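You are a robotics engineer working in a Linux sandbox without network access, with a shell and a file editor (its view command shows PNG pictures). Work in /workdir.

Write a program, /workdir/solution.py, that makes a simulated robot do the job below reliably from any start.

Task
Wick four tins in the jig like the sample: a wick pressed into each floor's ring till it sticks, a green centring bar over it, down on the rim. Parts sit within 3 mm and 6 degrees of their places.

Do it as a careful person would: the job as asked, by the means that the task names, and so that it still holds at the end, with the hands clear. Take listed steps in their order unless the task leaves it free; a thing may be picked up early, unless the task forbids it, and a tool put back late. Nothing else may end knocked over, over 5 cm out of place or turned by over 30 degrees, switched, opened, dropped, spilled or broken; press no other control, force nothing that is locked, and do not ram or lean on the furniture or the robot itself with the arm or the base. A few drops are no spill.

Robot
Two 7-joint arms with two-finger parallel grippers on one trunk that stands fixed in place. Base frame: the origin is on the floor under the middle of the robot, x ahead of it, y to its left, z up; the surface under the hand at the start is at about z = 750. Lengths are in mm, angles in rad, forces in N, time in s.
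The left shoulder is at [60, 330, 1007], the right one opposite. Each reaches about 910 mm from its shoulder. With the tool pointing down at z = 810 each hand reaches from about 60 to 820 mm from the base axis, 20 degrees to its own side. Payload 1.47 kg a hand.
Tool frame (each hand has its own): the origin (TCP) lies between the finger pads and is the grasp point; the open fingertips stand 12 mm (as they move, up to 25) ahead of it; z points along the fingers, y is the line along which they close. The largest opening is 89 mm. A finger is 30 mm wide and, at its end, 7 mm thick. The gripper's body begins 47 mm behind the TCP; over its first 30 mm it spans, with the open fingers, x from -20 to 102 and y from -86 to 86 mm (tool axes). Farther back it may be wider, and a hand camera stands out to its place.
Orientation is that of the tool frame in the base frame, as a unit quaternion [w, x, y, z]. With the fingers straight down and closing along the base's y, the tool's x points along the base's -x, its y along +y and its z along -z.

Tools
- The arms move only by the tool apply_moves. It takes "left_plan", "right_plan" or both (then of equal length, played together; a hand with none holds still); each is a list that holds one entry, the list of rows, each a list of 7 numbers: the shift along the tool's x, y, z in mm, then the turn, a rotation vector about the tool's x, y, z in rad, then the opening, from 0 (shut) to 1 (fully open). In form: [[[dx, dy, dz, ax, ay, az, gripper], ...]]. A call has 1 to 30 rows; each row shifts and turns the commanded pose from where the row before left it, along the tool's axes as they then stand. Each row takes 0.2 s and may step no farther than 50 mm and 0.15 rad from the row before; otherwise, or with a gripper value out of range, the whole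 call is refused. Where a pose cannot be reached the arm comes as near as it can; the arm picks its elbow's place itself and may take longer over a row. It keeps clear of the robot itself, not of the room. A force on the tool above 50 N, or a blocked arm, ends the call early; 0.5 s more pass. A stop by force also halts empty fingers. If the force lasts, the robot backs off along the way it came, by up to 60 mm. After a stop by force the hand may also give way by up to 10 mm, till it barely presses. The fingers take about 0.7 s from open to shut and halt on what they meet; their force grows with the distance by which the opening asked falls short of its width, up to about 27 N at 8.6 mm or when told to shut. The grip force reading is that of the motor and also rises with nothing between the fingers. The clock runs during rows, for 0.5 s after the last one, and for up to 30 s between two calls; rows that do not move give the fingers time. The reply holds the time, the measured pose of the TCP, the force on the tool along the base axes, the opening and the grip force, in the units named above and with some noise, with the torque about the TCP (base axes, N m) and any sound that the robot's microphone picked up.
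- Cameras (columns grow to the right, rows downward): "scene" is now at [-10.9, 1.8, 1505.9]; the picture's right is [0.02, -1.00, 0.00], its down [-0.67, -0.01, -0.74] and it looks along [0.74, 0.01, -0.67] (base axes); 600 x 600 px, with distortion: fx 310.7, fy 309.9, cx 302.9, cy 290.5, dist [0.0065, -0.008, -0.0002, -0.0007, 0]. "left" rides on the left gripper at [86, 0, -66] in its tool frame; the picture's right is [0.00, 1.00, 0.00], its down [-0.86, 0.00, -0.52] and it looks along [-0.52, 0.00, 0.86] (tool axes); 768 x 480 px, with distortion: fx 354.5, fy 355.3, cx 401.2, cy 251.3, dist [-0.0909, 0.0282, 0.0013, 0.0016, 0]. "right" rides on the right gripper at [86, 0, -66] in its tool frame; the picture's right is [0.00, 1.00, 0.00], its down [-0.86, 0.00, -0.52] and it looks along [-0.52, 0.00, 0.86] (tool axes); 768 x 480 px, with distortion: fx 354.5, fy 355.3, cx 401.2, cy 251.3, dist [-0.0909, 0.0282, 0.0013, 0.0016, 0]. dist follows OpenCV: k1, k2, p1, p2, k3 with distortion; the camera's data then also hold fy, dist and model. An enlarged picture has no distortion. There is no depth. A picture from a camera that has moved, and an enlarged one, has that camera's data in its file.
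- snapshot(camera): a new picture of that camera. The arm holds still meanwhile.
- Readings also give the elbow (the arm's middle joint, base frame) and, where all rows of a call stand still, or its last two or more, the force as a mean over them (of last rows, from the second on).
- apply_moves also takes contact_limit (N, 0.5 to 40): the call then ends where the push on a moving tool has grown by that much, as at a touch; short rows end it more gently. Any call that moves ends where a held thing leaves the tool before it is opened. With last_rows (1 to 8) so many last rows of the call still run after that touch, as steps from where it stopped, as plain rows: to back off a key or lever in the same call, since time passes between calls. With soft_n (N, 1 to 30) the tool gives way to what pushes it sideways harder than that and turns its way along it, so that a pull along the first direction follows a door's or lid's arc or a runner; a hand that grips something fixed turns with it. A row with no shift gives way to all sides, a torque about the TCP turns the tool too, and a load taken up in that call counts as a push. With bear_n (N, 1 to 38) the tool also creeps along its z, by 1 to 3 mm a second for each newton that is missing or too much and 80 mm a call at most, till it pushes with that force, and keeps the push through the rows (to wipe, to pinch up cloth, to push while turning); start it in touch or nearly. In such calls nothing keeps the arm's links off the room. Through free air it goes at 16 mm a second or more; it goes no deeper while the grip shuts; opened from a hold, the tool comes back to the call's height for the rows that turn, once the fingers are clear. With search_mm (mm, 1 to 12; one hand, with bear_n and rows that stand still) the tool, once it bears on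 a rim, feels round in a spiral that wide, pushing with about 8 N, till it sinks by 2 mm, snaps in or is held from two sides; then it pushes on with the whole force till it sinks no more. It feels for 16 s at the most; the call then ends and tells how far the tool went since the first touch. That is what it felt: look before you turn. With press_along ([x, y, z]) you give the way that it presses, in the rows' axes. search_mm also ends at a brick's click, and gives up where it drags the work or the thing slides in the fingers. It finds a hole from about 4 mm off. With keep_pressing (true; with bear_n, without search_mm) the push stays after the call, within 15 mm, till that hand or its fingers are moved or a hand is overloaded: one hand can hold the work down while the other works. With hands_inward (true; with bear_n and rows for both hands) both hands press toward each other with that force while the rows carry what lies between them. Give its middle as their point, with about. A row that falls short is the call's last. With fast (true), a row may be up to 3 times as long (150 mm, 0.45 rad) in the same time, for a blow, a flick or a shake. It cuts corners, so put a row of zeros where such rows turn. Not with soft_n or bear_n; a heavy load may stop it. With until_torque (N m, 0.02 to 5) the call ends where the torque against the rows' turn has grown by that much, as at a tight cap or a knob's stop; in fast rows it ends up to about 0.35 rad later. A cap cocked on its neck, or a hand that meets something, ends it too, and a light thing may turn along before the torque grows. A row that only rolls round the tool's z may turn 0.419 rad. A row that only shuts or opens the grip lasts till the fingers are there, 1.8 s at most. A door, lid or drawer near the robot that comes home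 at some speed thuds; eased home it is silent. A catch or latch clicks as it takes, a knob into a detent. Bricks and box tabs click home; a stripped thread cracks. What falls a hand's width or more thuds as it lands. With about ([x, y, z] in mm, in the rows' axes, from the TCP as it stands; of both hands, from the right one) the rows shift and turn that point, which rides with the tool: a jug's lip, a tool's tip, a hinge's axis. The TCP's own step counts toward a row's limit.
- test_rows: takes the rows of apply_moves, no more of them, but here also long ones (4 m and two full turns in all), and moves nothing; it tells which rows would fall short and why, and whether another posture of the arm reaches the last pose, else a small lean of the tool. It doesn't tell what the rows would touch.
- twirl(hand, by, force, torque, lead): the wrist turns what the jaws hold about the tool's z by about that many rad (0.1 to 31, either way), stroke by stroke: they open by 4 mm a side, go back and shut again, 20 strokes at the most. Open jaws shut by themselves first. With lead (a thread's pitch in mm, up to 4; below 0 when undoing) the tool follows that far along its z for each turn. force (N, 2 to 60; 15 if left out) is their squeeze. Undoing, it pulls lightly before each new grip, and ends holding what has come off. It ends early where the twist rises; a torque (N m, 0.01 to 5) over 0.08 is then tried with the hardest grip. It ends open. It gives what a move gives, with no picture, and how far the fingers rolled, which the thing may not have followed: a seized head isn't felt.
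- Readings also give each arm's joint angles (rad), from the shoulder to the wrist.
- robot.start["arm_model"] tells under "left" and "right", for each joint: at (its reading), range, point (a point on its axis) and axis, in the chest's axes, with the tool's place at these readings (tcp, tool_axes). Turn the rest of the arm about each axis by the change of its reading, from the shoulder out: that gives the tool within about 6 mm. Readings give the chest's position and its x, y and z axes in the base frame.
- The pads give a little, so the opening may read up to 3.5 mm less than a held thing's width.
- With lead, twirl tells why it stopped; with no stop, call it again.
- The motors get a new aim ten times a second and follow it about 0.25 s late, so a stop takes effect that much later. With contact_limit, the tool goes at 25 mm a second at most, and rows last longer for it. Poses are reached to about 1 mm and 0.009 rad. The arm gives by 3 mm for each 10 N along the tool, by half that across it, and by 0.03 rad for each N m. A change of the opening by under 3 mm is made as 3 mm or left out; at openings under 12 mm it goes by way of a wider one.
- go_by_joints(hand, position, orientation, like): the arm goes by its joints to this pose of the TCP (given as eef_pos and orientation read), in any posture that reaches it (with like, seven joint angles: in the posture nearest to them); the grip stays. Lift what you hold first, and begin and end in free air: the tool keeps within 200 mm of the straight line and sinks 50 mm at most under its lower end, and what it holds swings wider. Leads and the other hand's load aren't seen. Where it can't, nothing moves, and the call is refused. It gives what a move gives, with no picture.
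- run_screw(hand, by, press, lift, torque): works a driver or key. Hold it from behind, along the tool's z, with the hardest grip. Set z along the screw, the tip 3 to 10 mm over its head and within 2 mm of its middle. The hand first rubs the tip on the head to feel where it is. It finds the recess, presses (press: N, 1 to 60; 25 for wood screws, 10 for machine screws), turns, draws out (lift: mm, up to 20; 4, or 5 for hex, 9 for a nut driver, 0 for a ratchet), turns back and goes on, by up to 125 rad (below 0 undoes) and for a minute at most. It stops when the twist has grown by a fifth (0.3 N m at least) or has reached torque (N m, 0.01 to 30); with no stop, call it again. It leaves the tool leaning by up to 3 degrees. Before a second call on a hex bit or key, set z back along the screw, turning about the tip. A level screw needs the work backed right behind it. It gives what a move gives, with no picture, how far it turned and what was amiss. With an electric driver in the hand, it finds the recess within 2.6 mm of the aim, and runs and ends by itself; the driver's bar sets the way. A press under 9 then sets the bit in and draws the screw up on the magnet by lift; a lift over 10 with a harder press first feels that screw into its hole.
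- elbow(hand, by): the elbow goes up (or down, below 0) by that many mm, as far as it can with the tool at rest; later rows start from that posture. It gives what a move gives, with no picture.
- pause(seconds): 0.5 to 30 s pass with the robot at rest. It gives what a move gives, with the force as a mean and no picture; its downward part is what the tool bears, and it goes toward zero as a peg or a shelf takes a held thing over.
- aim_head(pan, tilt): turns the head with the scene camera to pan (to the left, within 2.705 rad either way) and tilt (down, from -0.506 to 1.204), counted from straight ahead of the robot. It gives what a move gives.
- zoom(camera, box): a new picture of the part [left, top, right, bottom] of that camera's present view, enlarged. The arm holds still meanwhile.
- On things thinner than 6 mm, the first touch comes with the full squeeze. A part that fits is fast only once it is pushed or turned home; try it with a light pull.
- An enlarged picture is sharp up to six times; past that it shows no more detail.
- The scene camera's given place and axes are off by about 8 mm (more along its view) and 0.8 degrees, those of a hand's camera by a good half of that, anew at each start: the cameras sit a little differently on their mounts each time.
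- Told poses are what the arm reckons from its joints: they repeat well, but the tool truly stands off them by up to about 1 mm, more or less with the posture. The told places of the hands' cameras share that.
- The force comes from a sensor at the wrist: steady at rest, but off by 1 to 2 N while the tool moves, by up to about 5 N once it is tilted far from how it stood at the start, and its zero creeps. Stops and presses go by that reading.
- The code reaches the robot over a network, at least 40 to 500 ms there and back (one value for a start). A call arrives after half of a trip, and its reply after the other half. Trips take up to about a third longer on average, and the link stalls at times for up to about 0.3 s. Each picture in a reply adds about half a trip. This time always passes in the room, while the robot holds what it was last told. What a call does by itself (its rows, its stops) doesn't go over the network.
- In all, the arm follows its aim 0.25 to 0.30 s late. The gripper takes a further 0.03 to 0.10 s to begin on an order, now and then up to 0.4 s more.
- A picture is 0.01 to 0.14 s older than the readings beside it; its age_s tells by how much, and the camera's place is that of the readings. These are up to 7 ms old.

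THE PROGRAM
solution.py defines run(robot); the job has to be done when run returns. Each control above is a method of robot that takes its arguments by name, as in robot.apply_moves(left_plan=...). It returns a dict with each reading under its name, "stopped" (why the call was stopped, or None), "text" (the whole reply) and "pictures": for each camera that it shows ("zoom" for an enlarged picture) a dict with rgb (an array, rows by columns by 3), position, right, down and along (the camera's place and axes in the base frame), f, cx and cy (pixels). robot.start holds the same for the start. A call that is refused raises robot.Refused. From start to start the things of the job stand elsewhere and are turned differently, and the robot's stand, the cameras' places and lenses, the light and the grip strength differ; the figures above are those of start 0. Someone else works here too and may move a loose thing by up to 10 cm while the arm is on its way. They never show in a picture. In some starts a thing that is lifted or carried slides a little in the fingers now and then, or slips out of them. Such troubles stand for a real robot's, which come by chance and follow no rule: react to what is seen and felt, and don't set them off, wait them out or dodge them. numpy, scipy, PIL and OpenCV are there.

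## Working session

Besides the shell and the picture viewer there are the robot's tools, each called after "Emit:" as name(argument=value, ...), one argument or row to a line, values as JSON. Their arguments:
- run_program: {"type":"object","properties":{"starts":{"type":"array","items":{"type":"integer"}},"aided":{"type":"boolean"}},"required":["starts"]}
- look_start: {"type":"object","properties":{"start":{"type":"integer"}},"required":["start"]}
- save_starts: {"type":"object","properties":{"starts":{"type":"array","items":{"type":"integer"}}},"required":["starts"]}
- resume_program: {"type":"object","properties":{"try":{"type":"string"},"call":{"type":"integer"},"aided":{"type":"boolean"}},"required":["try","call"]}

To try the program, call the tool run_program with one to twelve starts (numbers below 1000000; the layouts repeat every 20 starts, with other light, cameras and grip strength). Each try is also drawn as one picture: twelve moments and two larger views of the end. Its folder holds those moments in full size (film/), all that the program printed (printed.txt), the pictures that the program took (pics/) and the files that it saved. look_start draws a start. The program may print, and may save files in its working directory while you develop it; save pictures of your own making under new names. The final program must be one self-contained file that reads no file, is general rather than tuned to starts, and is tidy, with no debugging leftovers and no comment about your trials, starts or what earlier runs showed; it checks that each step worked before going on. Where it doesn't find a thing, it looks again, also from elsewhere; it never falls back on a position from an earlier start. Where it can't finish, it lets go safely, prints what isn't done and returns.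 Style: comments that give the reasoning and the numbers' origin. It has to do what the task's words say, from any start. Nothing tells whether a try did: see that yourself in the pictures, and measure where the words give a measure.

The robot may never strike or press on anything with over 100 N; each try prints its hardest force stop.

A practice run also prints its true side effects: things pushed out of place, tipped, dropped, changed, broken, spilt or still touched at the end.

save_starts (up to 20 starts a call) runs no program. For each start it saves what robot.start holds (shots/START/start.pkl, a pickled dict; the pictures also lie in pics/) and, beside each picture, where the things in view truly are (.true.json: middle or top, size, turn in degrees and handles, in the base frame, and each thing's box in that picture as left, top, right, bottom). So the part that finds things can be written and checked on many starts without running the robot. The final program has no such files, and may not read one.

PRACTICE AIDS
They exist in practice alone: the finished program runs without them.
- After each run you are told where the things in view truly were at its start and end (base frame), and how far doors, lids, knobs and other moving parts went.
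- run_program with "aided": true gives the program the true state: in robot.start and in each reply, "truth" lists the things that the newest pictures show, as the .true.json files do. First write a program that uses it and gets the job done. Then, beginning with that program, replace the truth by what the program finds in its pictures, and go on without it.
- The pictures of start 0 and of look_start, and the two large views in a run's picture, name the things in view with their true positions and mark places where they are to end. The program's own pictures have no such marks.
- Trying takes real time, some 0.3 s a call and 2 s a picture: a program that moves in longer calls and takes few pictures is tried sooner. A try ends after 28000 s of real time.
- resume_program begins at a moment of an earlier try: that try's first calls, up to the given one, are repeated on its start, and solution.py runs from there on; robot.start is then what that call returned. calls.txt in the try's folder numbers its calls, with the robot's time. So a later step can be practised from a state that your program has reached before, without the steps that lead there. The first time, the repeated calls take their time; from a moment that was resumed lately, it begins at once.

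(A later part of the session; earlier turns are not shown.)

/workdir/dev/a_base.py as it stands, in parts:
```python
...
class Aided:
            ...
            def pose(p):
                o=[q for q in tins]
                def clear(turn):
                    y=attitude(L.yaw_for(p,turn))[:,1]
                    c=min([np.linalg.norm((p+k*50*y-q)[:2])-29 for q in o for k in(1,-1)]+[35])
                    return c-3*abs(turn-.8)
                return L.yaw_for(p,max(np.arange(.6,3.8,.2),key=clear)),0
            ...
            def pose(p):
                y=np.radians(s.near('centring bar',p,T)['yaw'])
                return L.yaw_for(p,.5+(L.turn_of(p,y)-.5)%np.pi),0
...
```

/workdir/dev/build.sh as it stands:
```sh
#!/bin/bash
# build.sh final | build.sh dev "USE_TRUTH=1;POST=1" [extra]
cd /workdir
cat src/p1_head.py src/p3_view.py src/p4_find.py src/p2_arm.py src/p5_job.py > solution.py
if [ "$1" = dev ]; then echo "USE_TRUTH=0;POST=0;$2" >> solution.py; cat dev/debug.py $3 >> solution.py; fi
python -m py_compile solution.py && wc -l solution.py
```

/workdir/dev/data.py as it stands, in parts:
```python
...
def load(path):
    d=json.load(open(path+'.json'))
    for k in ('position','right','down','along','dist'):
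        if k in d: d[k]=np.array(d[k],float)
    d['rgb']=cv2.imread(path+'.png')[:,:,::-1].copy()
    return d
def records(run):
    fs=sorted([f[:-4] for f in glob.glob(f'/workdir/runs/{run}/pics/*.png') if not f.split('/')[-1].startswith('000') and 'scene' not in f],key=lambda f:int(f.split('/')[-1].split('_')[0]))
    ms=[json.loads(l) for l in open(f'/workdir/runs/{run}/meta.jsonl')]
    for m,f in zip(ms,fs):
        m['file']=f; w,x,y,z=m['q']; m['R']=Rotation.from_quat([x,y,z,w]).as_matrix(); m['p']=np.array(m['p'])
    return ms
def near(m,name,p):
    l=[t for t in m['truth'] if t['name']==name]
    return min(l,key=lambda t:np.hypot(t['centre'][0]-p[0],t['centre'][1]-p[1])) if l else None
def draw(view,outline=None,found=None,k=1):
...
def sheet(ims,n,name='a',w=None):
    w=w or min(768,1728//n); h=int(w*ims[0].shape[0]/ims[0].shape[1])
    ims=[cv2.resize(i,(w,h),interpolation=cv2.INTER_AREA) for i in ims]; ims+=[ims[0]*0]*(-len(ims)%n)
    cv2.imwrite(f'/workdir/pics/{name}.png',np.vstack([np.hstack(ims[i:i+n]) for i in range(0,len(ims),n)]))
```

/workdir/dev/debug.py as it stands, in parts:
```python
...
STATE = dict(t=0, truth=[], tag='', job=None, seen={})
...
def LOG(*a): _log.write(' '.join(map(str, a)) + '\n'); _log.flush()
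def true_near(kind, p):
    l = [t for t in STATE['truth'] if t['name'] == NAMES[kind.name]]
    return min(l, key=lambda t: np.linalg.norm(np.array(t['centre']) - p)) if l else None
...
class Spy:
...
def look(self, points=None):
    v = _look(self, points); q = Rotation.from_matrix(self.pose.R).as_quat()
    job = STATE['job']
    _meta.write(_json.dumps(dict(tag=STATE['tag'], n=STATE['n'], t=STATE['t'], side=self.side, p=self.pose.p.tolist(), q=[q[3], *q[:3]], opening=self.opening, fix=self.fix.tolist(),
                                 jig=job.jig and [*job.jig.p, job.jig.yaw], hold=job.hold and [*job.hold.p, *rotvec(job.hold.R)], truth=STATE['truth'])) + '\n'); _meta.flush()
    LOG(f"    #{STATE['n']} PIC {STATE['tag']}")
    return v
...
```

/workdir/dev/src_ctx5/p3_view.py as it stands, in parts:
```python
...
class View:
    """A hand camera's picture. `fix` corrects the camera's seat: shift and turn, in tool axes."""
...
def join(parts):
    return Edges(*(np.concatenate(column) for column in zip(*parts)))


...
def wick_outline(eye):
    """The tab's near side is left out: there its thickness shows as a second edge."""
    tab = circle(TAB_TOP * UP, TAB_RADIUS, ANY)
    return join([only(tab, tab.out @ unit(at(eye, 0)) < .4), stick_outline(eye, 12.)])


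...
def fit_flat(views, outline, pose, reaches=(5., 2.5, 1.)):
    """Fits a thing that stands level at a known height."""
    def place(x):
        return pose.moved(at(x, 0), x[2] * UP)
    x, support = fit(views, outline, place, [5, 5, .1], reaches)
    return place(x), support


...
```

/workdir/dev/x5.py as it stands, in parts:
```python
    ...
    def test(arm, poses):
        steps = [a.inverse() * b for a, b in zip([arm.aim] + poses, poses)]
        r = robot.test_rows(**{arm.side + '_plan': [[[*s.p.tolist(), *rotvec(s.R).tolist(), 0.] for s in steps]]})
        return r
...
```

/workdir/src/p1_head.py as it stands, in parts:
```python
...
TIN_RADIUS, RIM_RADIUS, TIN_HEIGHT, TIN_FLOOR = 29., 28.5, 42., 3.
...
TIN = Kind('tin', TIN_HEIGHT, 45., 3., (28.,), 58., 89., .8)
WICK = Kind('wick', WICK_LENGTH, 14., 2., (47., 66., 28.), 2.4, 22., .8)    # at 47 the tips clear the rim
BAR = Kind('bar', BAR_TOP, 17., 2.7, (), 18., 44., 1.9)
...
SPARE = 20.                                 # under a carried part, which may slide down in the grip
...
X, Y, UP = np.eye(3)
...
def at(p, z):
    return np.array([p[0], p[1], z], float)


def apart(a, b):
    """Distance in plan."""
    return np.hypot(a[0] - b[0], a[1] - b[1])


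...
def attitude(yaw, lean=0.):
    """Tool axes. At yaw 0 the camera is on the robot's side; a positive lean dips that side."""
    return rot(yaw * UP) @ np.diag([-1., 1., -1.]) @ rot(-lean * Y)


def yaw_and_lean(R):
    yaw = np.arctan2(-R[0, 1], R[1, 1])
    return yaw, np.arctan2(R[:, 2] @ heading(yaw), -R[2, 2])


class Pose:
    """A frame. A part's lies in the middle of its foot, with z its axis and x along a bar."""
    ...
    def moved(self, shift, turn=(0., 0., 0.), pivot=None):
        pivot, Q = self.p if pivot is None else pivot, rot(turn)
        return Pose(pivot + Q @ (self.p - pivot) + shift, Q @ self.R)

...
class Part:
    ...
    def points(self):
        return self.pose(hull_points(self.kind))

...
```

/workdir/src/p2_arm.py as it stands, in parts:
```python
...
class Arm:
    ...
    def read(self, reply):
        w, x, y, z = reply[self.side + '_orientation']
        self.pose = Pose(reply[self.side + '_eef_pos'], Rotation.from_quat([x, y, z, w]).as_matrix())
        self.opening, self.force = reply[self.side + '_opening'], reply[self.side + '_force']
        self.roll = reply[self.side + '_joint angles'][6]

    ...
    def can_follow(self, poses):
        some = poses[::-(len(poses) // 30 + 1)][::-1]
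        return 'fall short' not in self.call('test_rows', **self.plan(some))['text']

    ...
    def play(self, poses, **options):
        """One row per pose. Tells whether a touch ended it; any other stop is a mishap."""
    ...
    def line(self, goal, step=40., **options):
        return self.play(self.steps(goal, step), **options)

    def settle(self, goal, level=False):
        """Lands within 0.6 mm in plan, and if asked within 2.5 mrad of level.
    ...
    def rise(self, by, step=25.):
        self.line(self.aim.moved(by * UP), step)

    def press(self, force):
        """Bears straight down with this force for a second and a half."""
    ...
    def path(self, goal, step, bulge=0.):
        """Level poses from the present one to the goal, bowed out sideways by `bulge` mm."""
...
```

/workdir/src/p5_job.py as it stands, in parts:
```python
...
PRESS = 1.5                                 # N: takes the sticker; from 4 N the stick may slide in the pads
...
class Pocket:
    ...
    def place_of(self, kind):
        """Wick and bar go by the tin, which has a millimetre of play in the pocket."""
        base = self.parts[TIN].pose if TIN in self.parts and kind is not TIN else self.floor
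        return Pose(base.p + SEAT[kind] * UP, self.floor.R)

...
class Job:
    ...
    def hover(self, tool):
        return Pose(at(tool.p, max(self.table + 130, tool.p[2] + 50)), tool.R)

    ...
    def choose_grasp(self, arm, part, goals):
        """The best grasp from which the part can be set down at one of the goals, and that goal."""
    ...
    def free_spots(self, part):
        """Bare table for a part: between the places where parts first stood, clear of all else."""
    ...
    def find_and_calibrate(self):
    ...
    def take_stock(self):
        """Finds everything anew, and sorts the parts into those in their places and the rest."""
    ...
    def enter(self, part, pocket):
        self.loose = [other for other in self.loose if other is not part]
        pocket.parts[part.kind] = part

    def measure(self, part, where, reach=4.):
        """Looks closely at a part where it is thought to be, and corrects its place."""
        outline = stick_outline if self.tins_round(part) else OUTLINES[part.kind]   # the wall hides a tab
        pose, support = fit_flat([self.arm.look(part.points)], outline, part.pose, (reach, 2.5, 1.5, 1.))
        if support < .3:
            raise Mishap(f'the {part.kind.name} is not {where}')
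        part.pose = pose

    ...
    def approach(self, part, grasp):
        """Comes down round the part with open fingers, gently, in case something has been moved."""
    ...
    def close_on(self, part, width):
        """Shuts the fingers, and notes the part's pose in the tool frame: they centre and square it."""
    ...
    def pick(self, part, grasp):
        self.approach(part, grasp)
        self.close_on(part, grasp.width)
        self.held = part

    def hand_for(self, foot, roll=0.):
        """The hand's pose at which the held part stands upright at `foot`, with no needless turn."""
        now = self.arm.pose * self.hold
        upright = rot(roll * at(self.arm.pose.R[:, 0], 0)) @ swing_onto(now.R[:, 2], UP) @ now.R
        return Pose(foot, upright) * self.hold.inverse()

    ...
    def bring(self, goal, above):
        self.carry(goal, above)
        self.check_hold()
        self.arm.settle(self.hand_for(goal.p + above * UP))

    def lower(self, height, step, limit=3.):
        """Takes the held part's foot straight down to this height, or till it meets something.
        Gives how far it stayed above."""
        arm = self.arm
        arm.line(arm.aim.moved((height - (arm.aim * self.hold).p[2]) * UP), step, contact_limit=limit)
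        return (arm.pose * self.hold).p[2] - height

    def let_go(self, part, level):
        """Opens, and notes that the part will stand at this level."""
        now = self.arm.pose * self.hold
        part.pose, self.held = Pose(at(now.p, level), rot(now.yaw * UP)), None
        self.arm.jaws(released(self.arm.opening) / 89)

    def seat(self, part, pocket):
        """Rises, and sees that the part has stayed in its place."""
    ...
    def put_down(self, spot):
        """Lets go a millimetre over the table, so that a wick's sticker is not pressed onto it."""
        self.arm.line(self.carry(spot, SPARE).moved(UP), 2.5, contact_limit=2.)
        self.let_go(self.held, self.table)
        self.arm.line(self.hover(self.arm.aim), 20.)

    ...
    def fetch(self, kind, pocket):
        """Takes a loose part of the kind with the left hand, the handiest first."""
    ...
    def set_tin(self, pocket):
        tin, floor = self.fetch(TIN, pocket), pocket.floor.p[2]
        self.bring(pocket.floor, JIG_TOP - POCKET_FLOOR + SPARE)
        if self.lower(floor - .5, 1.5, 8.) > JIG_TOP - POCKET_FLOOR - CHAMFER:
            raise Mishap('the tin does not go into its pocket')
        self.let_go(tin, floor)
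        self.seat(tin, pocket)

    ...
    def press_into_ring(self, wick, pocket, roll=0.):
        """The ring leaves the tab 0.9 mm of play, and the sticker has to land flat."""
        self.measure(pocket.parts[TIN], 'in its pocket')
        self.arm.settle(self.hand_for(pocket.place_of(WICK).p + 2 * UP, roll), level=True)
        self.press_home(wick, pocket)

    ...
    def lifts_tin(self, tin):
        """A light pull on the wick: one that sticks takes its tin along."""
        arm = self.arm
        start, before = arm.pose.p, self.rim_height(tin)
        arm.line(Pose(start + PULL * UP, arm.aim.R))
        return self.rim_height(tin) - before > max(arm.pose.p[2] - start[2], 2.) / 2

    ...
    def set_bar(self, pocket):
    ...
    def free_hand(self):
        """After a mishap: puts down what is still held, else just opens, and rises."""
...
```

```bash
cd /workdir; cat > dev/x6.py <<'E'

# ---- experiment: which step loosens a wick? Each T is a tilt test.
def tilt_test(job, pocket):
    tin, arm = pocket.parts[TIN], job.left
    wick = pocket.parts.pop(WICK)
    job.pick(tin, job.choose_grasp(arm, tin, [pocket.floor])[0])
    arm.rise(80, 25.); up = arm.aim
    way = max((1, -1), key=lambda s: arm.can_follow([up.moved(0, s * a * up.R[:, 1]) for a in np.linspace(.12, .6, 5)]) + .1 * s)
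    arm.play([up.moved(0, way * a * up.R[:, 1]) for a in np.linspace(.12, .6, 5)])
    arm.look(); t, w = true_near(TIN, arm.pose.p), true_near(WICK, arm.pose.p)
    arm.line(up); arm.settle(job.hand_for(pocket.floor.p + 16 * UP)); job.lower(pocket.floor.p[2] - .5, 2.5, 8.); job.let_go(tin, pocket.floor.p[2]); job.seat(tin, pocket)
    wick.pose = pocket.place_of(WICK)
    pocket.parts[WICK] = wick
    LOG('TILT', t, w)
    return abs(t['tilt'] - w['tilt']) < 3

def regrip(job, pocket):
    wick = pocket.parts[WICK]
    if apart(job.left.pose.p, wick.pose.p) > 15 or job.left.pose.p[2] > wick.pose.p[2] + 70:
        job.approach(wick, job.choose_grasp(job.left, wick, [pocket.place_of(WICK)])[0])
    job.close_on(wick, WICK.width)
    return wick

def bar_off(job, pocket):
    arm, bar = job.left, pocket.parts.pop(BAR); job.loose.append(bar)
    tool = Pose(at(bar.pose.p, pocket.place_of(BAR).p[2] + 34), attitude(yaw_and_lean(arm.aim.R)[0]))
    arm.grip = .35; arm.line(job.hover(tool)); arm.line(tool, 20.); arm.settle(tool); job.close_on(bar, 18.); job.held = bar; arm.rise(55, 3.)
    job.put_down(job.free_spots(bar)[0])

def step(job, pocket, c):
    arm = job.left
    if c in 'PN':
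        wick = job.fetch(WICK, pocket); job.bring(pocket.place_of(WICK), TIN_HEIGHT - TIN_FLOOR + SPARE)
        if c == 'P': job.press_into_ring(wick, pocket)
        else:
            job.measure(pocket.parts[TIN], 'in its pocket'); arm.settle(job.hand_for(pocket.place_of(WICK).p + 1.3 * UP), level=True); job.let_go(wick, pocket.place_of(WICK).p[2])
        job.enter(wick, pocket); return ''
    if c == 'T':
        arm.line(job.hover(arm.aim), 20.)
        return 'S' if tilt_test(job, pocket) else 'x'
    if c == 'B':
        arm.line(job.hover(arm.aim), 20.); job.measure(pocket.parts[TIN], 'in its pocket'); job.measure(pocket.parts[WICK], 'there')
        job.set_bar(pocket); bar_off(job, pocket); return ''
    wick, note = regrip(job, pocket), ''
    start = arm.pose.p
    if c in 'UL': note = '+' if job.lifts_tin(pocket.parts[TIN]) else '-'
    if c == 'L': arm.line(Pose(at(arm.aim.p, start[2] + .4), arm.aim.R))
    if c in 'UR': arm.press(PRESS)
    note += f'({arm.force[0]:.1f},{arm.force[1]:.1f},{arm.force[2]:.1f})' * (c in 'UR')
    job.let_go(wick, pocket.place_of(WICK).p[2])
    return note

def retry(job, f):
    try: return f()
    except Mishap: job.free_hand(); job.take_stock(); return f()

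def run(robot):
    job = Job(Spy(robot)); STATE['job'] = job
    try:
        job.find_and_calibrate(); job.take_stock()
        for pocket in job.pockets: retry(job, lambda: job.set_tin(pocket))
    except Exception:
        print(_tb.format_exc()[-500:]); return
    for pocket, plan in zip(job.pockets, PLANS):
        notes = ''
        try:
            for c in plan:
                LOG('STEP', c); notes += ' ' + c
                notes += retry(job, lambda: step(job, pocket, c)) if c in 'PN' else step(job, pocket, c)
                if notes[-1] == 'x': break
        except Exception as e:
            notes += ' !' + str(e)[:60]; LOG(_tb.format_exc()); job.free_hand()
        print(notes)
E
dev/build.sh dev "PLANS=['PUTBTUT','PTBTUTBT','PUTBTUT','PTBTUTBT']" dev/x6.py
```

```text
1632 solution.py
```

Emit:
run_program(
  starts=[8,14],
  aided=true,
)

```text
start 8: the program ran to its end; ended at 1272 s after 752 calls; force stops 0; side effects: none; picture: runs/043_start8/film.png
truly, at the start (base frame, mm): wicking jig middle [515.0, 140.0, 761.0], turned -90.0 degrees; candle tin middle [451.0, 335.0, 771.0], turned -80.0 degrees; tabbed wick middle [540.0, -62.0, 796.0], turned -86.0 degrees; centring bar middle [363.0, 99.0, 758.0], turned -92.0 degrees; candle tin middle [378.0, 424.0, 771.0], turned 66.0 degrees; tabbed wick middle [542.0, -100.0, 796.0], turned -86.0 degrees; centring bar middle [456.0, -44.0, 758.0], turned 77.0 degrees; candle tin middle [483.0, 466.0, 771.0], turned -9.0 degrees; tabbed wick middle [545.0, -138.0, 796.0], turned -86.0 degrees; centring bar middle [368.0, -83.0, 758.0], turned -66.0 degrees; candle tin middle [365.0, 229.0, 771.0], turned 23.0 degrees; tabbed wick middle [548.0, -176.0, 796.0], turned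 -86.0 degrees; centring bar middle [462.0, -198.0, 758.0], turned -71.0 degrees; wick plate middle [541.0, -119.0, 754.0], turned -86.0 degrees; metal sheet middle [729.0, -138.0, 751.0], turned -93.0 degrees; candle jar middle [789.0, -51.0, 798.0], turned -20.0 degrees
truly, at the end (base frame, mm): wicking jig middle [516.0, 138.0, 761.0], turned -90.0 degrees; candle tin middle [468.0, 185.0, 783.0], turned -99.0 degrees; tabbed wick middle [562.0, 186.0, 803.0], turned -132.0 degrees; centring bar middle [365.0, 26.0, 758.0], turned -120.0 degrees; candle tin middle [562.0, 90.0, 783.0], turned 23.0 degrees; tabbed wick middle [469.0, 185.0, 803.0], turned -144.0 degrees; centring bar middle [456.0, -44.0, 758.0], turned 77.0 degrees; candle tin middle [468.0, 90.0, 783.0], turned -56.0 degrees; tabbed wick middle [562.0, 89.0, 803.0], turned -158.0 degrees; centring bar middle [368.0, -83.0, 758.0], turned -66.0 degrees; candle tin middle [562.0, 186.0, 783.0], turned 23.0 degrees; tabbed wick middle [468.0, 90.0, 803.0], turned -72.0 degrees; centring bar middle [462.0, -198.0, 758.0], turned -71.0 degrees; wick plate middle [541.0, -119.0, 754.0], turned -86.0 degrees; sample board middle [695.0, 156.0, 793.0], turned -88.0 degrees; metal sheet middle [729.0, -138.0, 751.0], turned -93.0 degrees
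 P U-(-0.3,0.3,2.0) TS B TS U+(0.0,0.2,1.5) TS
 P TS B TS U+(-1.2,-0.1,2.0) TS B TS
 P U+(-0.4,0.4,1.3) TS B TS U-(-1.1,-0.1,2.0) TS
 P TS B TS U-(-0.7,-0.3,2.3) TS B !the bar does not go over its wick

start 14: the program ran to its end; ended at 875 s after 722 calls; force stops 0; side effects: none; picture: runs/043_start14/film.png
truly, at the start (base frame, mm): wicking jig middle [515.0, 140.0, 761.0], turned -90.0 degrees; candle tin middle [539.0, 349.0, 771.0], turned 141.0 degrees; tabbed wick middle [488.0, 1.0, 796.0], turned -76.0 degrees; centring bar middle [335.0, 20.0, 758.0], turned 40.0 degrees; candle tin middle [362.0, 157.0, 771.0], turned 0.0 degrees; tabbed wick middle [498.0, -36.0, 796.0], turned -76.0 degrees; centring bar middle [382.0, -44.0, 758.0], turned -11.0 degrees; candle tin middle [496.0, 503.0, 771.0], turned -163.0 degrees; tabbed wick middle [507.0, -73.0, 796.0], turned -76.0 degrees; centring bar middle [400.0, -117.0, 758.0], turned 3.0 degrees; candle tin middle [393.0, 307.0, 771.0], turned -145.0 degrees; tabbed wick middle [516.0, -110.0, 796.0], turned -76.0 degrees; centring bar middle [520.0, -184.0, 758.0], turned -28.0 degrees; wick plate middle [499.0, -55.0, 754.0], turned -76.0 degrees; sample board middle [686.0, 155.0, 793.0], turned -95.0 degrees; metal sheet middle [729.0, -138.0, 751.0], turned -93.0 degrees
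truly, at the end (base frame, mm): wicking jig middle [514.0, 140.0, 761.0], turned -90.0 degrees; candle tin middle [561.0, 91.0, 783.0], turned 108.0 degrees; tabbed wick middle [579.0, 201.0, 800.0], turned -130.0 degrees; centring bar middle [352.0, 102.0, 758.0], turned 75.0 degrees; candle tin middle [561.0, 187.0, 783.0], turned 10.0 degrees; tabbed wick middle [466.0, 187.0, 803.0], turned -133.0 degrees; centring bar middle [382.0, -44.0, 758.0], turned -11.0 degrees; candle tin middle [466.0, 92.0, 783.0], turned 143.0 degrees; tabbed wick middle [561.0, 91.0, 803.0], turned -146.0 degrees; centring bar middle [400.0, -117.0, 758.0], turned 3.0 degrees; candle tin middle [467.0, 187.0, 783.0], turned -155.0 degrees; tabbed wick middle [465.0, 92.0, 803.0], turned -56.0 degrees; centring bar middle [520.0, -184.0, 758.0], turned -28.0 degrees; wick plate middle [499.0, -55.0, 754.0], turned -76.0 degrees; sample board middle [686.0, 155.0, 793.0], turned -95.0 degrees; candle jar middle [789.0, -51.0, 798.0], turned -20.0 degrees
truly, parts that move: spray button slides from 0 (shut) to 4 (open) mm: -0 at the start, -0 to -0 on the way, -0 at the end
 P U+(0.2,0.2,2.5) TS B Tx
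 P TS B TS U+(-0.4,-0.1,3.4) TS B !the bar does not go over its wick
 P U+(-0.3,0.1,3.2) TS B TS U+(-0.3,-0.6,0.8) TS
 P TS B TS U+(-1.0,-0.1,3.0) TS B TS
```

```bash
cd /workdir; grep -n "does not go over" runs/043_start8/log.txt | head -2; n=$(grep -n "does not go over" runs/043_start8/log.txt | head -1 | cut -d: -f1); sed -n "$((n-32)),$((n))p" runs/043_start8/log.txt | cut -c1-215 | sed 's/J=\[[^]]*\]//' ; echo; n=$(grep -n "does not go over" runs/043_start14/log.txt | head -1 | cut -d: -f1); sed -n "$((n-12)),$((n))p" runs/043_start14/log.txt | cut -c1-215| sed 's/J=\[[^]]*\]//'
```

```text
932:!! set_bar: the bar does not go over its wick x=[-0.24 -0.13 -0.11  0.  ] sup=0.80
944:    raise Mishap('the bar does not go over its wick')
    #723 l t=1224.4 n=1 at=[467.6, 90.3, 804.6] F=[-0.2, 0.4, -0.8] op=67.0   
    #724 l t=1226.2 n=4 at=[468.1, 91.2, 877.7] F=[-0.1, 0.3, -1.2] op=67.0   
    #725 PIC measure tin in its place
measure tin in its place (0.0s): [tin [468.   90.  759.6] tilt 0.0 err [-0.  -0.  -2.4] truetilt 0] x=[-0.07 -0.62 -0.  ] sup=0.96
    #726 PIC 
follow_jig (0.0s): True [515.6 137.4 769.6] yaw 0.002 x=[-0.01 -0.51 -0.  ] sup=0.72
TILT {'name': 'candle tin', 'centre': [457.0, 86.0, 867.0], 'size': [58.0, 58.0, 42.0], 'yaw': -58.0, 'tilt': 34, 'foot_top_z': [830.0, 905.0]} {'name': 'tabbed wick', 'centre': [468.0, 88.0, 884.0], 'size': [15.0, 
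STEP B
    #727 l t=1229.5 n=3 at=[468.4, 90.7, 927.6] F=[-0.5, 0.0, -1.6] op=67.0   
    #728 PIC measure tin in its pocket
measure tin in its pocket (0.0s): [tin [467.7  89.8 759.6] tilt 0.0 err [-0.3 -0.2 -2.4] truetilt 0] x=[-0.22 -0.21  0.  ] sup=1.00
    #729 PIC measure wick there
measure wick there (0.0s): [wick [473.3  91.4 762.6] tilt 0.0 err [ 5.3  2.4 -2.4] truetilt 0] x=[ 5.32  1.4  -0.  ] sup=0.66
choose_grasp bar (0.0s): left [365.1  25.1 781.6] turn 1.84 lean -0.00 jaws 44.0 goal [467.7  89.8 795.6]
    #731 l t=1235.0 n=11 at=[364.4, 25.9, 877.3] F=[-0.3, 0.2, -0.7] op=43.7   
    #732 PIC measure bar where it was
measure bar where it was (0.0s): [bar [365.6  25.2 747.6] tilt 0.0 err [-0.4 -0.8 -2.4] truetilt 0] x=[0.56 0.09 0.  ] sup=0.88
    #733 l t=1237.1 n=1 at=[365.4, 25.1, 863.0] F=[-0.5, 0.6, -0.2] op=43.7   
    #734 l t=1241.5 n=5 at=[365.8, 25.7, 781.3] F=[-0.3, 0.0, -0.8] op=43.7  {'contact_limit': 5} 
    #735 PIC measure bar between the fingers
measure bar between the fingers (0.0s): [bar [365.7  25.3 747.6] tilt 0.0 err [-0.3 -0.7 -2.4] truetilt 0] x=[ 0.03  0.04 -0.  ] sup=0.69
    #736 l t=1244.0 n=1 at=[365.8, 25.9, 781.3] F=[-0.3, 0.3, -0.8] op=18.5   
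    #737 l t=1245.3 n=1 at=[365.1, 26.3, 801.6] F=[-0.2, 0.4, -1.2] op=18.1   
    #739 l t=1249.2 n=7 at=[469.9, 90.5, 893.2] F=[-0.5, 0.3, -1.3] op=18.1   
    #740 PIC check_hold
check_hold (0.0s): [bar [470.   90.3 859.5] tilt 0.1 err [ 0.  -0.7 -2.5] truetilt 0] x=[-0.24 -0.13 -0.11  0.  ] sup=0.80
    #741 l t=1251.5 n=2 at=[470.1, 90.1, 892.9] F=[-0.1, 0.2, -0.9] op=18.1   
    #742 l t=1253.0 n=2 at=[470.1, 90.2, 892.9] F=[-0.2, 0.5, -1.1] op=18.1   
    #743 l t=1254.5 n=2 at=[471.0, 90.6, 893.1] F=[-0.4, 0.1, -0.7] op=18.1   
    #744 l t=1256.0 n=2 at=[470.6, 90.6, 891.7] F=[-0.5, 0.1, -1.2] op=18.1   
    #745 l t=1259.5 n=16 at=[471.0, 90.9, 867.9] F=[-0.3, 0.3, -1.3] op=18.1  {'contact_limit': 3.0} stopped in row 12 (left hand): the force on the tool changed by as much as w
lower (0.0s): over 13.6 [bar [471.1  90.7 834.2] tilt 0.2 err [ 0.1 -0.3 -2.8] truetilt 0] x=[-0.24 -0.13 -0.11  0.  ] sup=0.80
!! set_bar: the bar does not go over its wick x=[-0.24 -0.13 -0.11  0.  ] sup=0.80

    #384 l t=463.0 n=1 at=[494.1, 302.0, 863.4] F=[0.1, 0.0, 0.9] op=43.7   
    #385 l t=466.9 n=5 at=[493.1, 302.0, 782.4] F=[0.0, -0.2, 0.9] op=43.7  {'contact_limit': 5} 
    #386 PIC measure bar between the fingers
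measure bar between the fingers (0.0s): [bar [493.3 302.6 748.8] tilt 0.0 err [ 0.3 -0.4 -1.2] truetilt 0] x=[0.01 0.5  0.  ] sup=0.86
    #387 l t=468.3 n=1 at=[493.3, 302.3, 782.5] F=[0.0, -0.2, 1.0] op=17.9   
    #388 l t=469.6 n=3 at=[492.9, 303.1, 838.0] F=[0.0, -0.1, 0.6] op=17.9   
    #390 l t=471.5 n=6 at=[469.0, 187.7, 893.9] F=[0.3, 0.1, 0.9] op=17.9   
    #391 PIC check_hold
check_hold (0.1s): [bar [469.  187.5 860.2] tilt 0.1 err [-0.  -0.5 -1.8] truetilt 0] x=[ 0.27 -0.    0.29 -0.01] sup=0.86
    #392 l t=472.7 n=2 at=[467.6, 187.9, 894.0] F=[0.1, 0.0, 0.6] op=17.9   
    #393 l t=475.8 n=16 at=[468.7, 187.3, 868.7] F=[0.1, -0.2, 0.5] op=17.9  {'contact_limit': 3.0} stopped in row 13 (left hand): the force on the tool changed by as much as wa
lower (0.0s): over 13.2 [bar [468.7 187.  835. ] tilt 0.1 err [-0.3 -0.9 -1. ] truetilt 0] x=[ 0.27 -0.    0.29 -0.01] sup=0.86
!! set_bar: the bar does not go over its wick x=[ 0.27 -0.    0.29 -0.01] sup=0.86
```

```bash
cd /workdir; n=$(grep -n "STEP B" runs/043_start14/log.txt | head -1 | cut -d: -f1); sed -n "$((n)),$((n+62))p" runs/043_start14/log.txt | cut -c1-215| sed 's/J=\[[^]]*\]//' | grep -v PIC
```

```text
STEP B
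    #199 l t=244.5 n=3 at=[562.2, 185.8, 929.3] F=[0.5, -0.2, 0.1] op=65.5   
measure tin in its pocket (0.0s): [tin [562.5 186.3 760.8] tilt 0.0 err [ 0.5  0.3 -1.2] truetilt 0] x=[-0.34  0.13  0.  ] sup=0.98
measure wick there (0.0s): [wick [565.8 187.1 763.8] tilt 0.0 err [ 3.8  2.1 -1.2] truetilt 0] x=[ 2.91  0.96 -0.  ] sup=0.95
choose_grasp bar (0.0s): left [335.4  19.  782.8] turn 1.54 lean -0.00 jaws 44.0 goal [562.5 186.3 796.8]
    #203 l t=248.4 n=14 at=[335.0, 18.6, 878.8] F=[0.7, -0.5, 0.3] op=43.7   
measure bar where it was (0.0s): [bar [335.4  19.3 748.8] tilt 0.0 err [ 0.4 -0.7 -1.2] truetilt 0] x=[0.04 0.29 0.  ] sup=0.72
    #205 l t=249.4 n=1 at=[335.2, 18.9, 863.9] F=[0.3, -0.3, 0.1] op=43.7   
    #206 l t=253.2 n=5 at=[334.7, 19.1, 782.5] F=[0.4, -0.1, 0.3] op=43.7  {'contact_limit': 5} 
measure bar between the fingers (0.0s): [bar [335.2  19.2 748.8] tilt 0.0 err [ 0.2 -0.8 -1.2] truetilt 0] x=[-0.28 -0.1  -0.  ] sup=0.66
    #208 l t=254.6 n=1 at=[335.0, 19.1, 782.7] F=[0.5, -0.1, 0.4] op=17.9   
    #209 l t=255.5 n=1 at=[335.1, 19.7, 802.3] F=[0.5, 0.0, 0.1] op=17.9   
    #211 l t=259.6 n=17 at=[564.4, 186.4, 893.1] F=[0.3, -0.3, 0.2] op=17.9   
check_hold (0.0s): [bar [564.4 186.5 859.2] tilt 0.1 err [-0.6  0.5 -1.8] truetilt 0] x=[ 0.13 -0.08 -0.11 -0.01] sup=0.88
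    #213 l t=263.6 n=16 at=[564.9, 186.1, 855.0] F=[0.5, -0.1, 0.2] op=17.9  {'contact_limit': 3.0} 
lower (0.0s): over -0.7 [bar [564.9 186.2 821.1] tilt 0.1 err [-0.1 -0.8 -1.9] truetilt 0] x=[ 0.13 -0.08 -0.11 -0.01] sup=0.88
    #214 l t=265.0 n=4 at=[564.8, 186.4, 839.3] F=[0.8, 0.1, 0.3] op=17.9  {'contact_limit': 3.0} 
lower (0.0s): over -0.4 [bar [564.9 186.4 805.4] tilt 0.2 err [-0.1 -0.5 -1.6] truetilt 0] x=[ 0.13 -0.08 -0.11 -0.01] sup=0.88
    #216 l t=266.2 n=2 at=[562.6, 186.7, 839.1] F=[0.5, -0.2, 0.1] op=17.9   
    #217 l t=268.8 n=10 at=[562.8, 186.3, 830.3] F=[0.4, 0.3, 1.8] op=17.9  {'contact_limit': 3.0} 
lower (0.0s): over 0.6 [bar [562.8 186.4 796.4] tilt 0.2 err [-0.2 -0.6 -1.6] truetilt 0] x=[0.18 0.58 0.  ] sup=0.81
    #218 l t=269.9 n=1 at=[562.6, 186.2, 829.3] F=[0.7, -0.1, 0.3] op=25.5   
    #219 l t=271.1 n=3 at=[563.0, 186.6, 880.0] F=[0.6, 0.5, 0.6] op=25.5   
measure bar in its place (0.0s): [bar [563.  186.3 796.8] tilt 0.0 err [ 0.  -0.7 -1.2] truetilt 0] x=[ 0.24 -0.08  0.  ] sup=0.74
set_bar (0.3s): 
    #221 l t=272.0 n=1 at=[562.6, 186.2, 880.8] F=[0.4, 0.0, 0.5] op=30.8   
    #222 l t=273.3 n=3 at=[563.1, 185.8, 830.3] F=[0.3, -0.3, 0.1] op=30.8   
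    #223 l t=274.5 n=1 at=[563.2, 186.0, 830.3] F=[0.5, -0.2, 0.1] op=17.9   
    #224 l t=278.9 n=19 at=[562.6, 185.9, 885.9] F=[0.3, -0.2, 0.1] op=17.9   
    #225 l t=279.8 n=1 at=[563.6, 186.6, 893.4] F=[0.5, -0.5, 0.2] op=17.9   
    #227 l t=281.9 n=7 at=[493.3, 302.0, 812.9] F=[0.6, 0.3, -0.1] op=17.9   
    #228 l t=282.8 n=1 at=[493.1, 301.6, 802.5] F=[0.5, -0.1, 0.3] op=17.9   
    #229 l t=285.0 n=8 at=[493.8, 301.3, 783.1] F=[0.5, -0.3, 0.4] op=17.9  {'contact_limit': 2.0} 
    #230 l t=286.0 n=1 at=[493.9, 301.2, 783.2] F=[0.4, -0.2, 0.4] op=25.5   
    #231 l t=287.6 n=5 at=[493.0, 301.5, 878.7] F=[0.7, 0.0, 0.6] op=25.5   
put_down (0.1s): 
STEP T
    #232 l t=288.9 n=3 at=[493.9, 301.5, 928.7] F=[1.0, -0.1, 0.3] op=25.5   
choose_grasp tin (0.0s): left [562.7 186.9 806.8] turn 0.80 lean 0.00 jaws 89.0 goal [562.6 186.9 760.8]
    #234 l t=292.0 n=12 at=[563.8, 187.1, 878.2] F=[0.4, -0.6, 0.4] op=88.3   
measure tin where it was (0.0s): [tin [563.1 186.2 760.8] tilt 0.0 err [ 1.1  0.2 -1.2] truetilt 0] x=[ 0.43 -0.67 -0.  ] sup=0.98
    #236 l t=293.0 n=1 at=[563.0, 186.2, 863.5] F=[0.4, -0.3, 0.5] op=88.3   
    #237 l t=295.9 n=3 at=[562.8, 186.5, 806.5] F=[0.5, -0.2, 0.3] op=88.3  {'contact_limit': 5} 
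measure tin between the fingers (0.0s): [tin [563.4 186.6 760.8] tilt 0.0 err [ 1.4  0.6 -1.2] truetilt 0] x=[0.21 0.37 0.  ] sup=0.98
    #239 l t=297.8 n=1 at=[562.7, 186.4, 806.7] F=[0.5, -0.2, 0.3] op=57.5   
    #240 l t=299.2 n=4 at=[562.7, 185.8, 886.9] F=[0.4, 0.0, 0.1] op=57.5   
    #243 l t=301.0 n=5 at=[563.2, 185.4, 886.5] F=[0.3, -0.5, 0.1] op=57.5   
    #245 l t=302.7 n=5 at=[563.1, 186.8, 886.6] F=[0.8, 0.1, -0.2] op=57.5   
    #246 l t=304.9 n=8 at=[561.9, 186.7, 822.3] F=[0.6, -0.3, -0.2] op=57.5   
    #247 l t=307.0 n=7 at=[562.4, 186.4, 806.8] F=[0.7, -0.4, 0.5] op=57.5  {'contact_limit': 8.0} 
lower (0.0s): over 0.6 [tin [563.1 186.6 760.9] tilt 0.2 err [ 1.   0.6 -1.1] truetilt 0] x=[0.21 0.37 0.  ] sup=0.98
    #248 l t=308.0 n=1 at=[562.4, 186.4, 806.8] F=[0.6, -0.4, 0.3] op=65.5   
    #249 l t=309.4 n=4 at=[562.0, 186.3, 879.5] F=[0.8, -0.5, 0.0] op=65.5   
```

```bash
cd /workdir; cat dev/data.py | head -50; ls runs/042_start0/pics | head -5; grep -n "PIC measure wick in its place" runs/042_start0/log.txt;  grep -n "PIC measure wick there" runs/043_start14/log.txt runs/043_start8/log.txt
```

```text
import json,glob,sys,numpy as np,cv2
from scipy.spatial.transform import Rotation
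def load(path):
    d=json.load(open(path+'.json'))
    for k in ('position','right','down','along','dist'):
        if k in d: d[k]=np.array(d[k],float)
    d['rgb']=cv2.imread(path+'.png')[:,:,::-1].copy()
    return d
def records(run):
    fs=sorted([f[:-4] for f in glob.glob(f'/workdir/runs/{run}/pics/*.png') if not f.split('/')[-1].startswith('000') and 'scene' not in f],key=lambda f:int(f.split('/')[-1].split('_')[0]))
    ms=[json.loads(l) for l in open(f'/workdir/runs/{run}/meta.jsonl')]
    for m,f in zip(ms,fs):
        m['file']=f; w,x,y,z=m['q']; m['R']=Rotation.from_quat([x,y,z,w]).as_matrix(); m['p']=np.array(m['p'])
    return ms
def near(m,name,p):
    l=[t for t in m['truth'] if t['name']==name]
    return min(l,key=lambda t:np.hypot(t['centre'][0]-p[0],t['centre'][1]-p[1])) if l else None
def draw(view,outline=None,found=None,k=1):
    im=np.ascontiguousarray(view.rgb[:,:,::-1]).copy()
    if k!=1: im=cv2.resize(im,None,fx=k,fy=k,interpolation=cv2.INTER_CUBIC)
    cs,_=cv2.findContours(cv2.resize(1-view.clear,None,fx=k,fy=k,interpolation=0),cv2.RETR_LIST,cv2.CHAIN_APPROX_NONE); cv2.drawContours(im,cs,-1,(255,128,0),1)
    if outline is not None:
        for u in view.project(outline[0]): cv2.circle(im,tuple(np.clip((u+.5)*k-.5,-1e4,1e4).round().astype(int)),1,(0,255,0),-1)
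    if found is not None:
        for u,w in zip(found[0],found[2]):
            if w>.2: cv2.circle(im,tuple(((u+.5)*k-.5).round().astype(int)),1,(255,0,255),-1)
    return im
def sheet(ims,n,name='a',w=None):
    w=w or min(768,1728//n); h=int(w*ims[0].shape[0]/ims[0].shape[1])
    ims=[cv2.resize(i,(w,h),interpolation=cv2.INTER_AREA) for i in ims]; ims+=[ims[0]*0]*(-len(ims)%n)
    cv2.imwrite(f'/workdir/pics/{name}.png',np.vstack([np.hstack(ims[i:i+n]) for i in range(0,len(ims),n)]))
000_left.json
000_left.png
000_right.json
000_right.png
000_scene.json
207:    #182 PIC measure wick in its place
246:    #211 PIC measure wick in its place
281:    #236 PIC measure wick in its place
315:    #260 PIC measure wick in its place
370:    #306 PIC measure wick in its place
runs/043_start14/log.txt:234:    #201 PIC measure wick there
runs/043_start14/log.txt:351:    #293 PIC measure wick there
runs/043_start14/log.txt:463:    #380 PIC measure wick there
runs/043_start14/log.txt:571:    #452 PIC measure wick there
runs/043_start14/log.txt:738:    #584 PIC measure wick there
runs/043_start14/log.txt:852:    #673 PIC measure wick there
runs/043_start8/log.txt:235:    #202 PIC measure wick there
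runs/043_start8/log.txt:398:    #330 PIC measure wick there
runs/043_start8/log.txt:516:    #423 PIC measure wick there
runs/043_start8/log.txt:645:    #523 PIC measure wick there
runs/043_start8/log.txt:800:    #643 PIC measure wick there
runs/043_start8/log.txt:911:    #729 PIC measure wick there
```

```bash
cd /workdir; cat > dev/t10.py <<'E'
import sys; sys.path.insert(0,'/workdir/dev')
from data import *
exec(''.join(open(f'/workdir/src/{n}.py').read() for n in ('p1_head','p3_view')))
np.set_printoptions(precision=1,suppress=True)
ims=[]
for run in sys.argv[1:]:
    for m in records(run):
        if m['tag'] in ('measure wick in its place','measure wick there'):
            pic=load(m['file']); v=View(pic,Pose(m['p'],m['R']),m['opening'],np.array(m['fix']))
            t=near(m,'tabbed wick',m['p']); tin=near(m,'candle tin',m['p'])
            foot=at(t['centre'],m['jig'][2]-7)
            res=[]
            for outline in (stick_outline,wick_outline):
                v.rims=[at(tin['centre'],foot[2]+39)]
                pose,sup=fit_flat([v],outline,Pose(foot+[.5,-.5,0]),(4.,2.5,1.5,1.)); res.append(f"{(m['R'].T@(pose.p-foot))[:2]} {sup:.2f}")
            print(run,m['n'],round(m['p'][2]),*res)
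            e=wick_outline(v.origin-foot); v.rgb=pic['rgb']
            ims.append(draw(v,[foot+e.points[::3]])[:,200:568])
sheet(ims[:10],5,w=340)
E
python dev/t10.py 042_start0 043_start14 042_start15 043_start8
```

```text
042_start0 182 879 [-3.   0.5] 0.95 [0.  0.3] 0.55
042_start0 211 878 [ 0.7 -0. ] 1.00 [ 0. -0.] 0.60
042_start0 236 878 [ 0.1 -0.3] 0.98 [-0.6 -0.4] 0.75
042_start0 260 878 [1.9 0.1] 0.69 [ 1.9 -0.1] 0.90
042_start0 306 878 [ 0.6 -0.2] 1.00 [ 0.1 -0.1] 0.63
043_start14 201 929 [-0.5  0.1] 1.00 [-0.8  0.2] 0.71
043_start14 293 929 [-4.5  0.2] 0.70 [-0.1  0.3] 0.61
043_start14 380 929 [-0.3 -0.1] 1.00 [-0.6 -0.1] 0.63
043_start14 452 929 [-4.3  0. ] 0.74 [ 0.2 -0.4] 0.81
043_start14 584 929 [-0.3  0. ] 1.00 [-1.  0.] 0.61
043_start14 673 929 [-0.5  0. ] 1.00 [-1.1  0. ] 0.57
042_start15 213 879 [-0.4 -0.4] 0.93 [-1.3 -0.3] 0.60
042_start15 400 879 [-0.2  0.4] 1.00 [-1.2  0.5] 0.61
042_start15 424 879 [-0.7  0.2] 1.00 [-1.2  0.2] 0.75
042_start15 479 878 [-0.4 -0. ] 1.00 [-0.6  0.2] 0.64
043_start8 202 928 [ 0.1 -0.9] 0.98 [-0.4 -0.7] 0.62
043_start8 330 927 [-0.2 -0.5] 0.89 [-0.5 -0.4] 0.66
043_start8 423 928 [ 0.2 -0.3] 0.82 [-0.2 -0.2] 0.60
043_start8 523 928 [ 0.6 -0.7] 0.93 [ 0.2 -0.7] 0.68
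043_start8 643 928 [ 0.2 -0.2] 0.76 [-0.1 -0.2] 0.65
043_start8 729 928 [ 0.3 -0.4] 1.00 [-0.2 -0.3] 0.56
```

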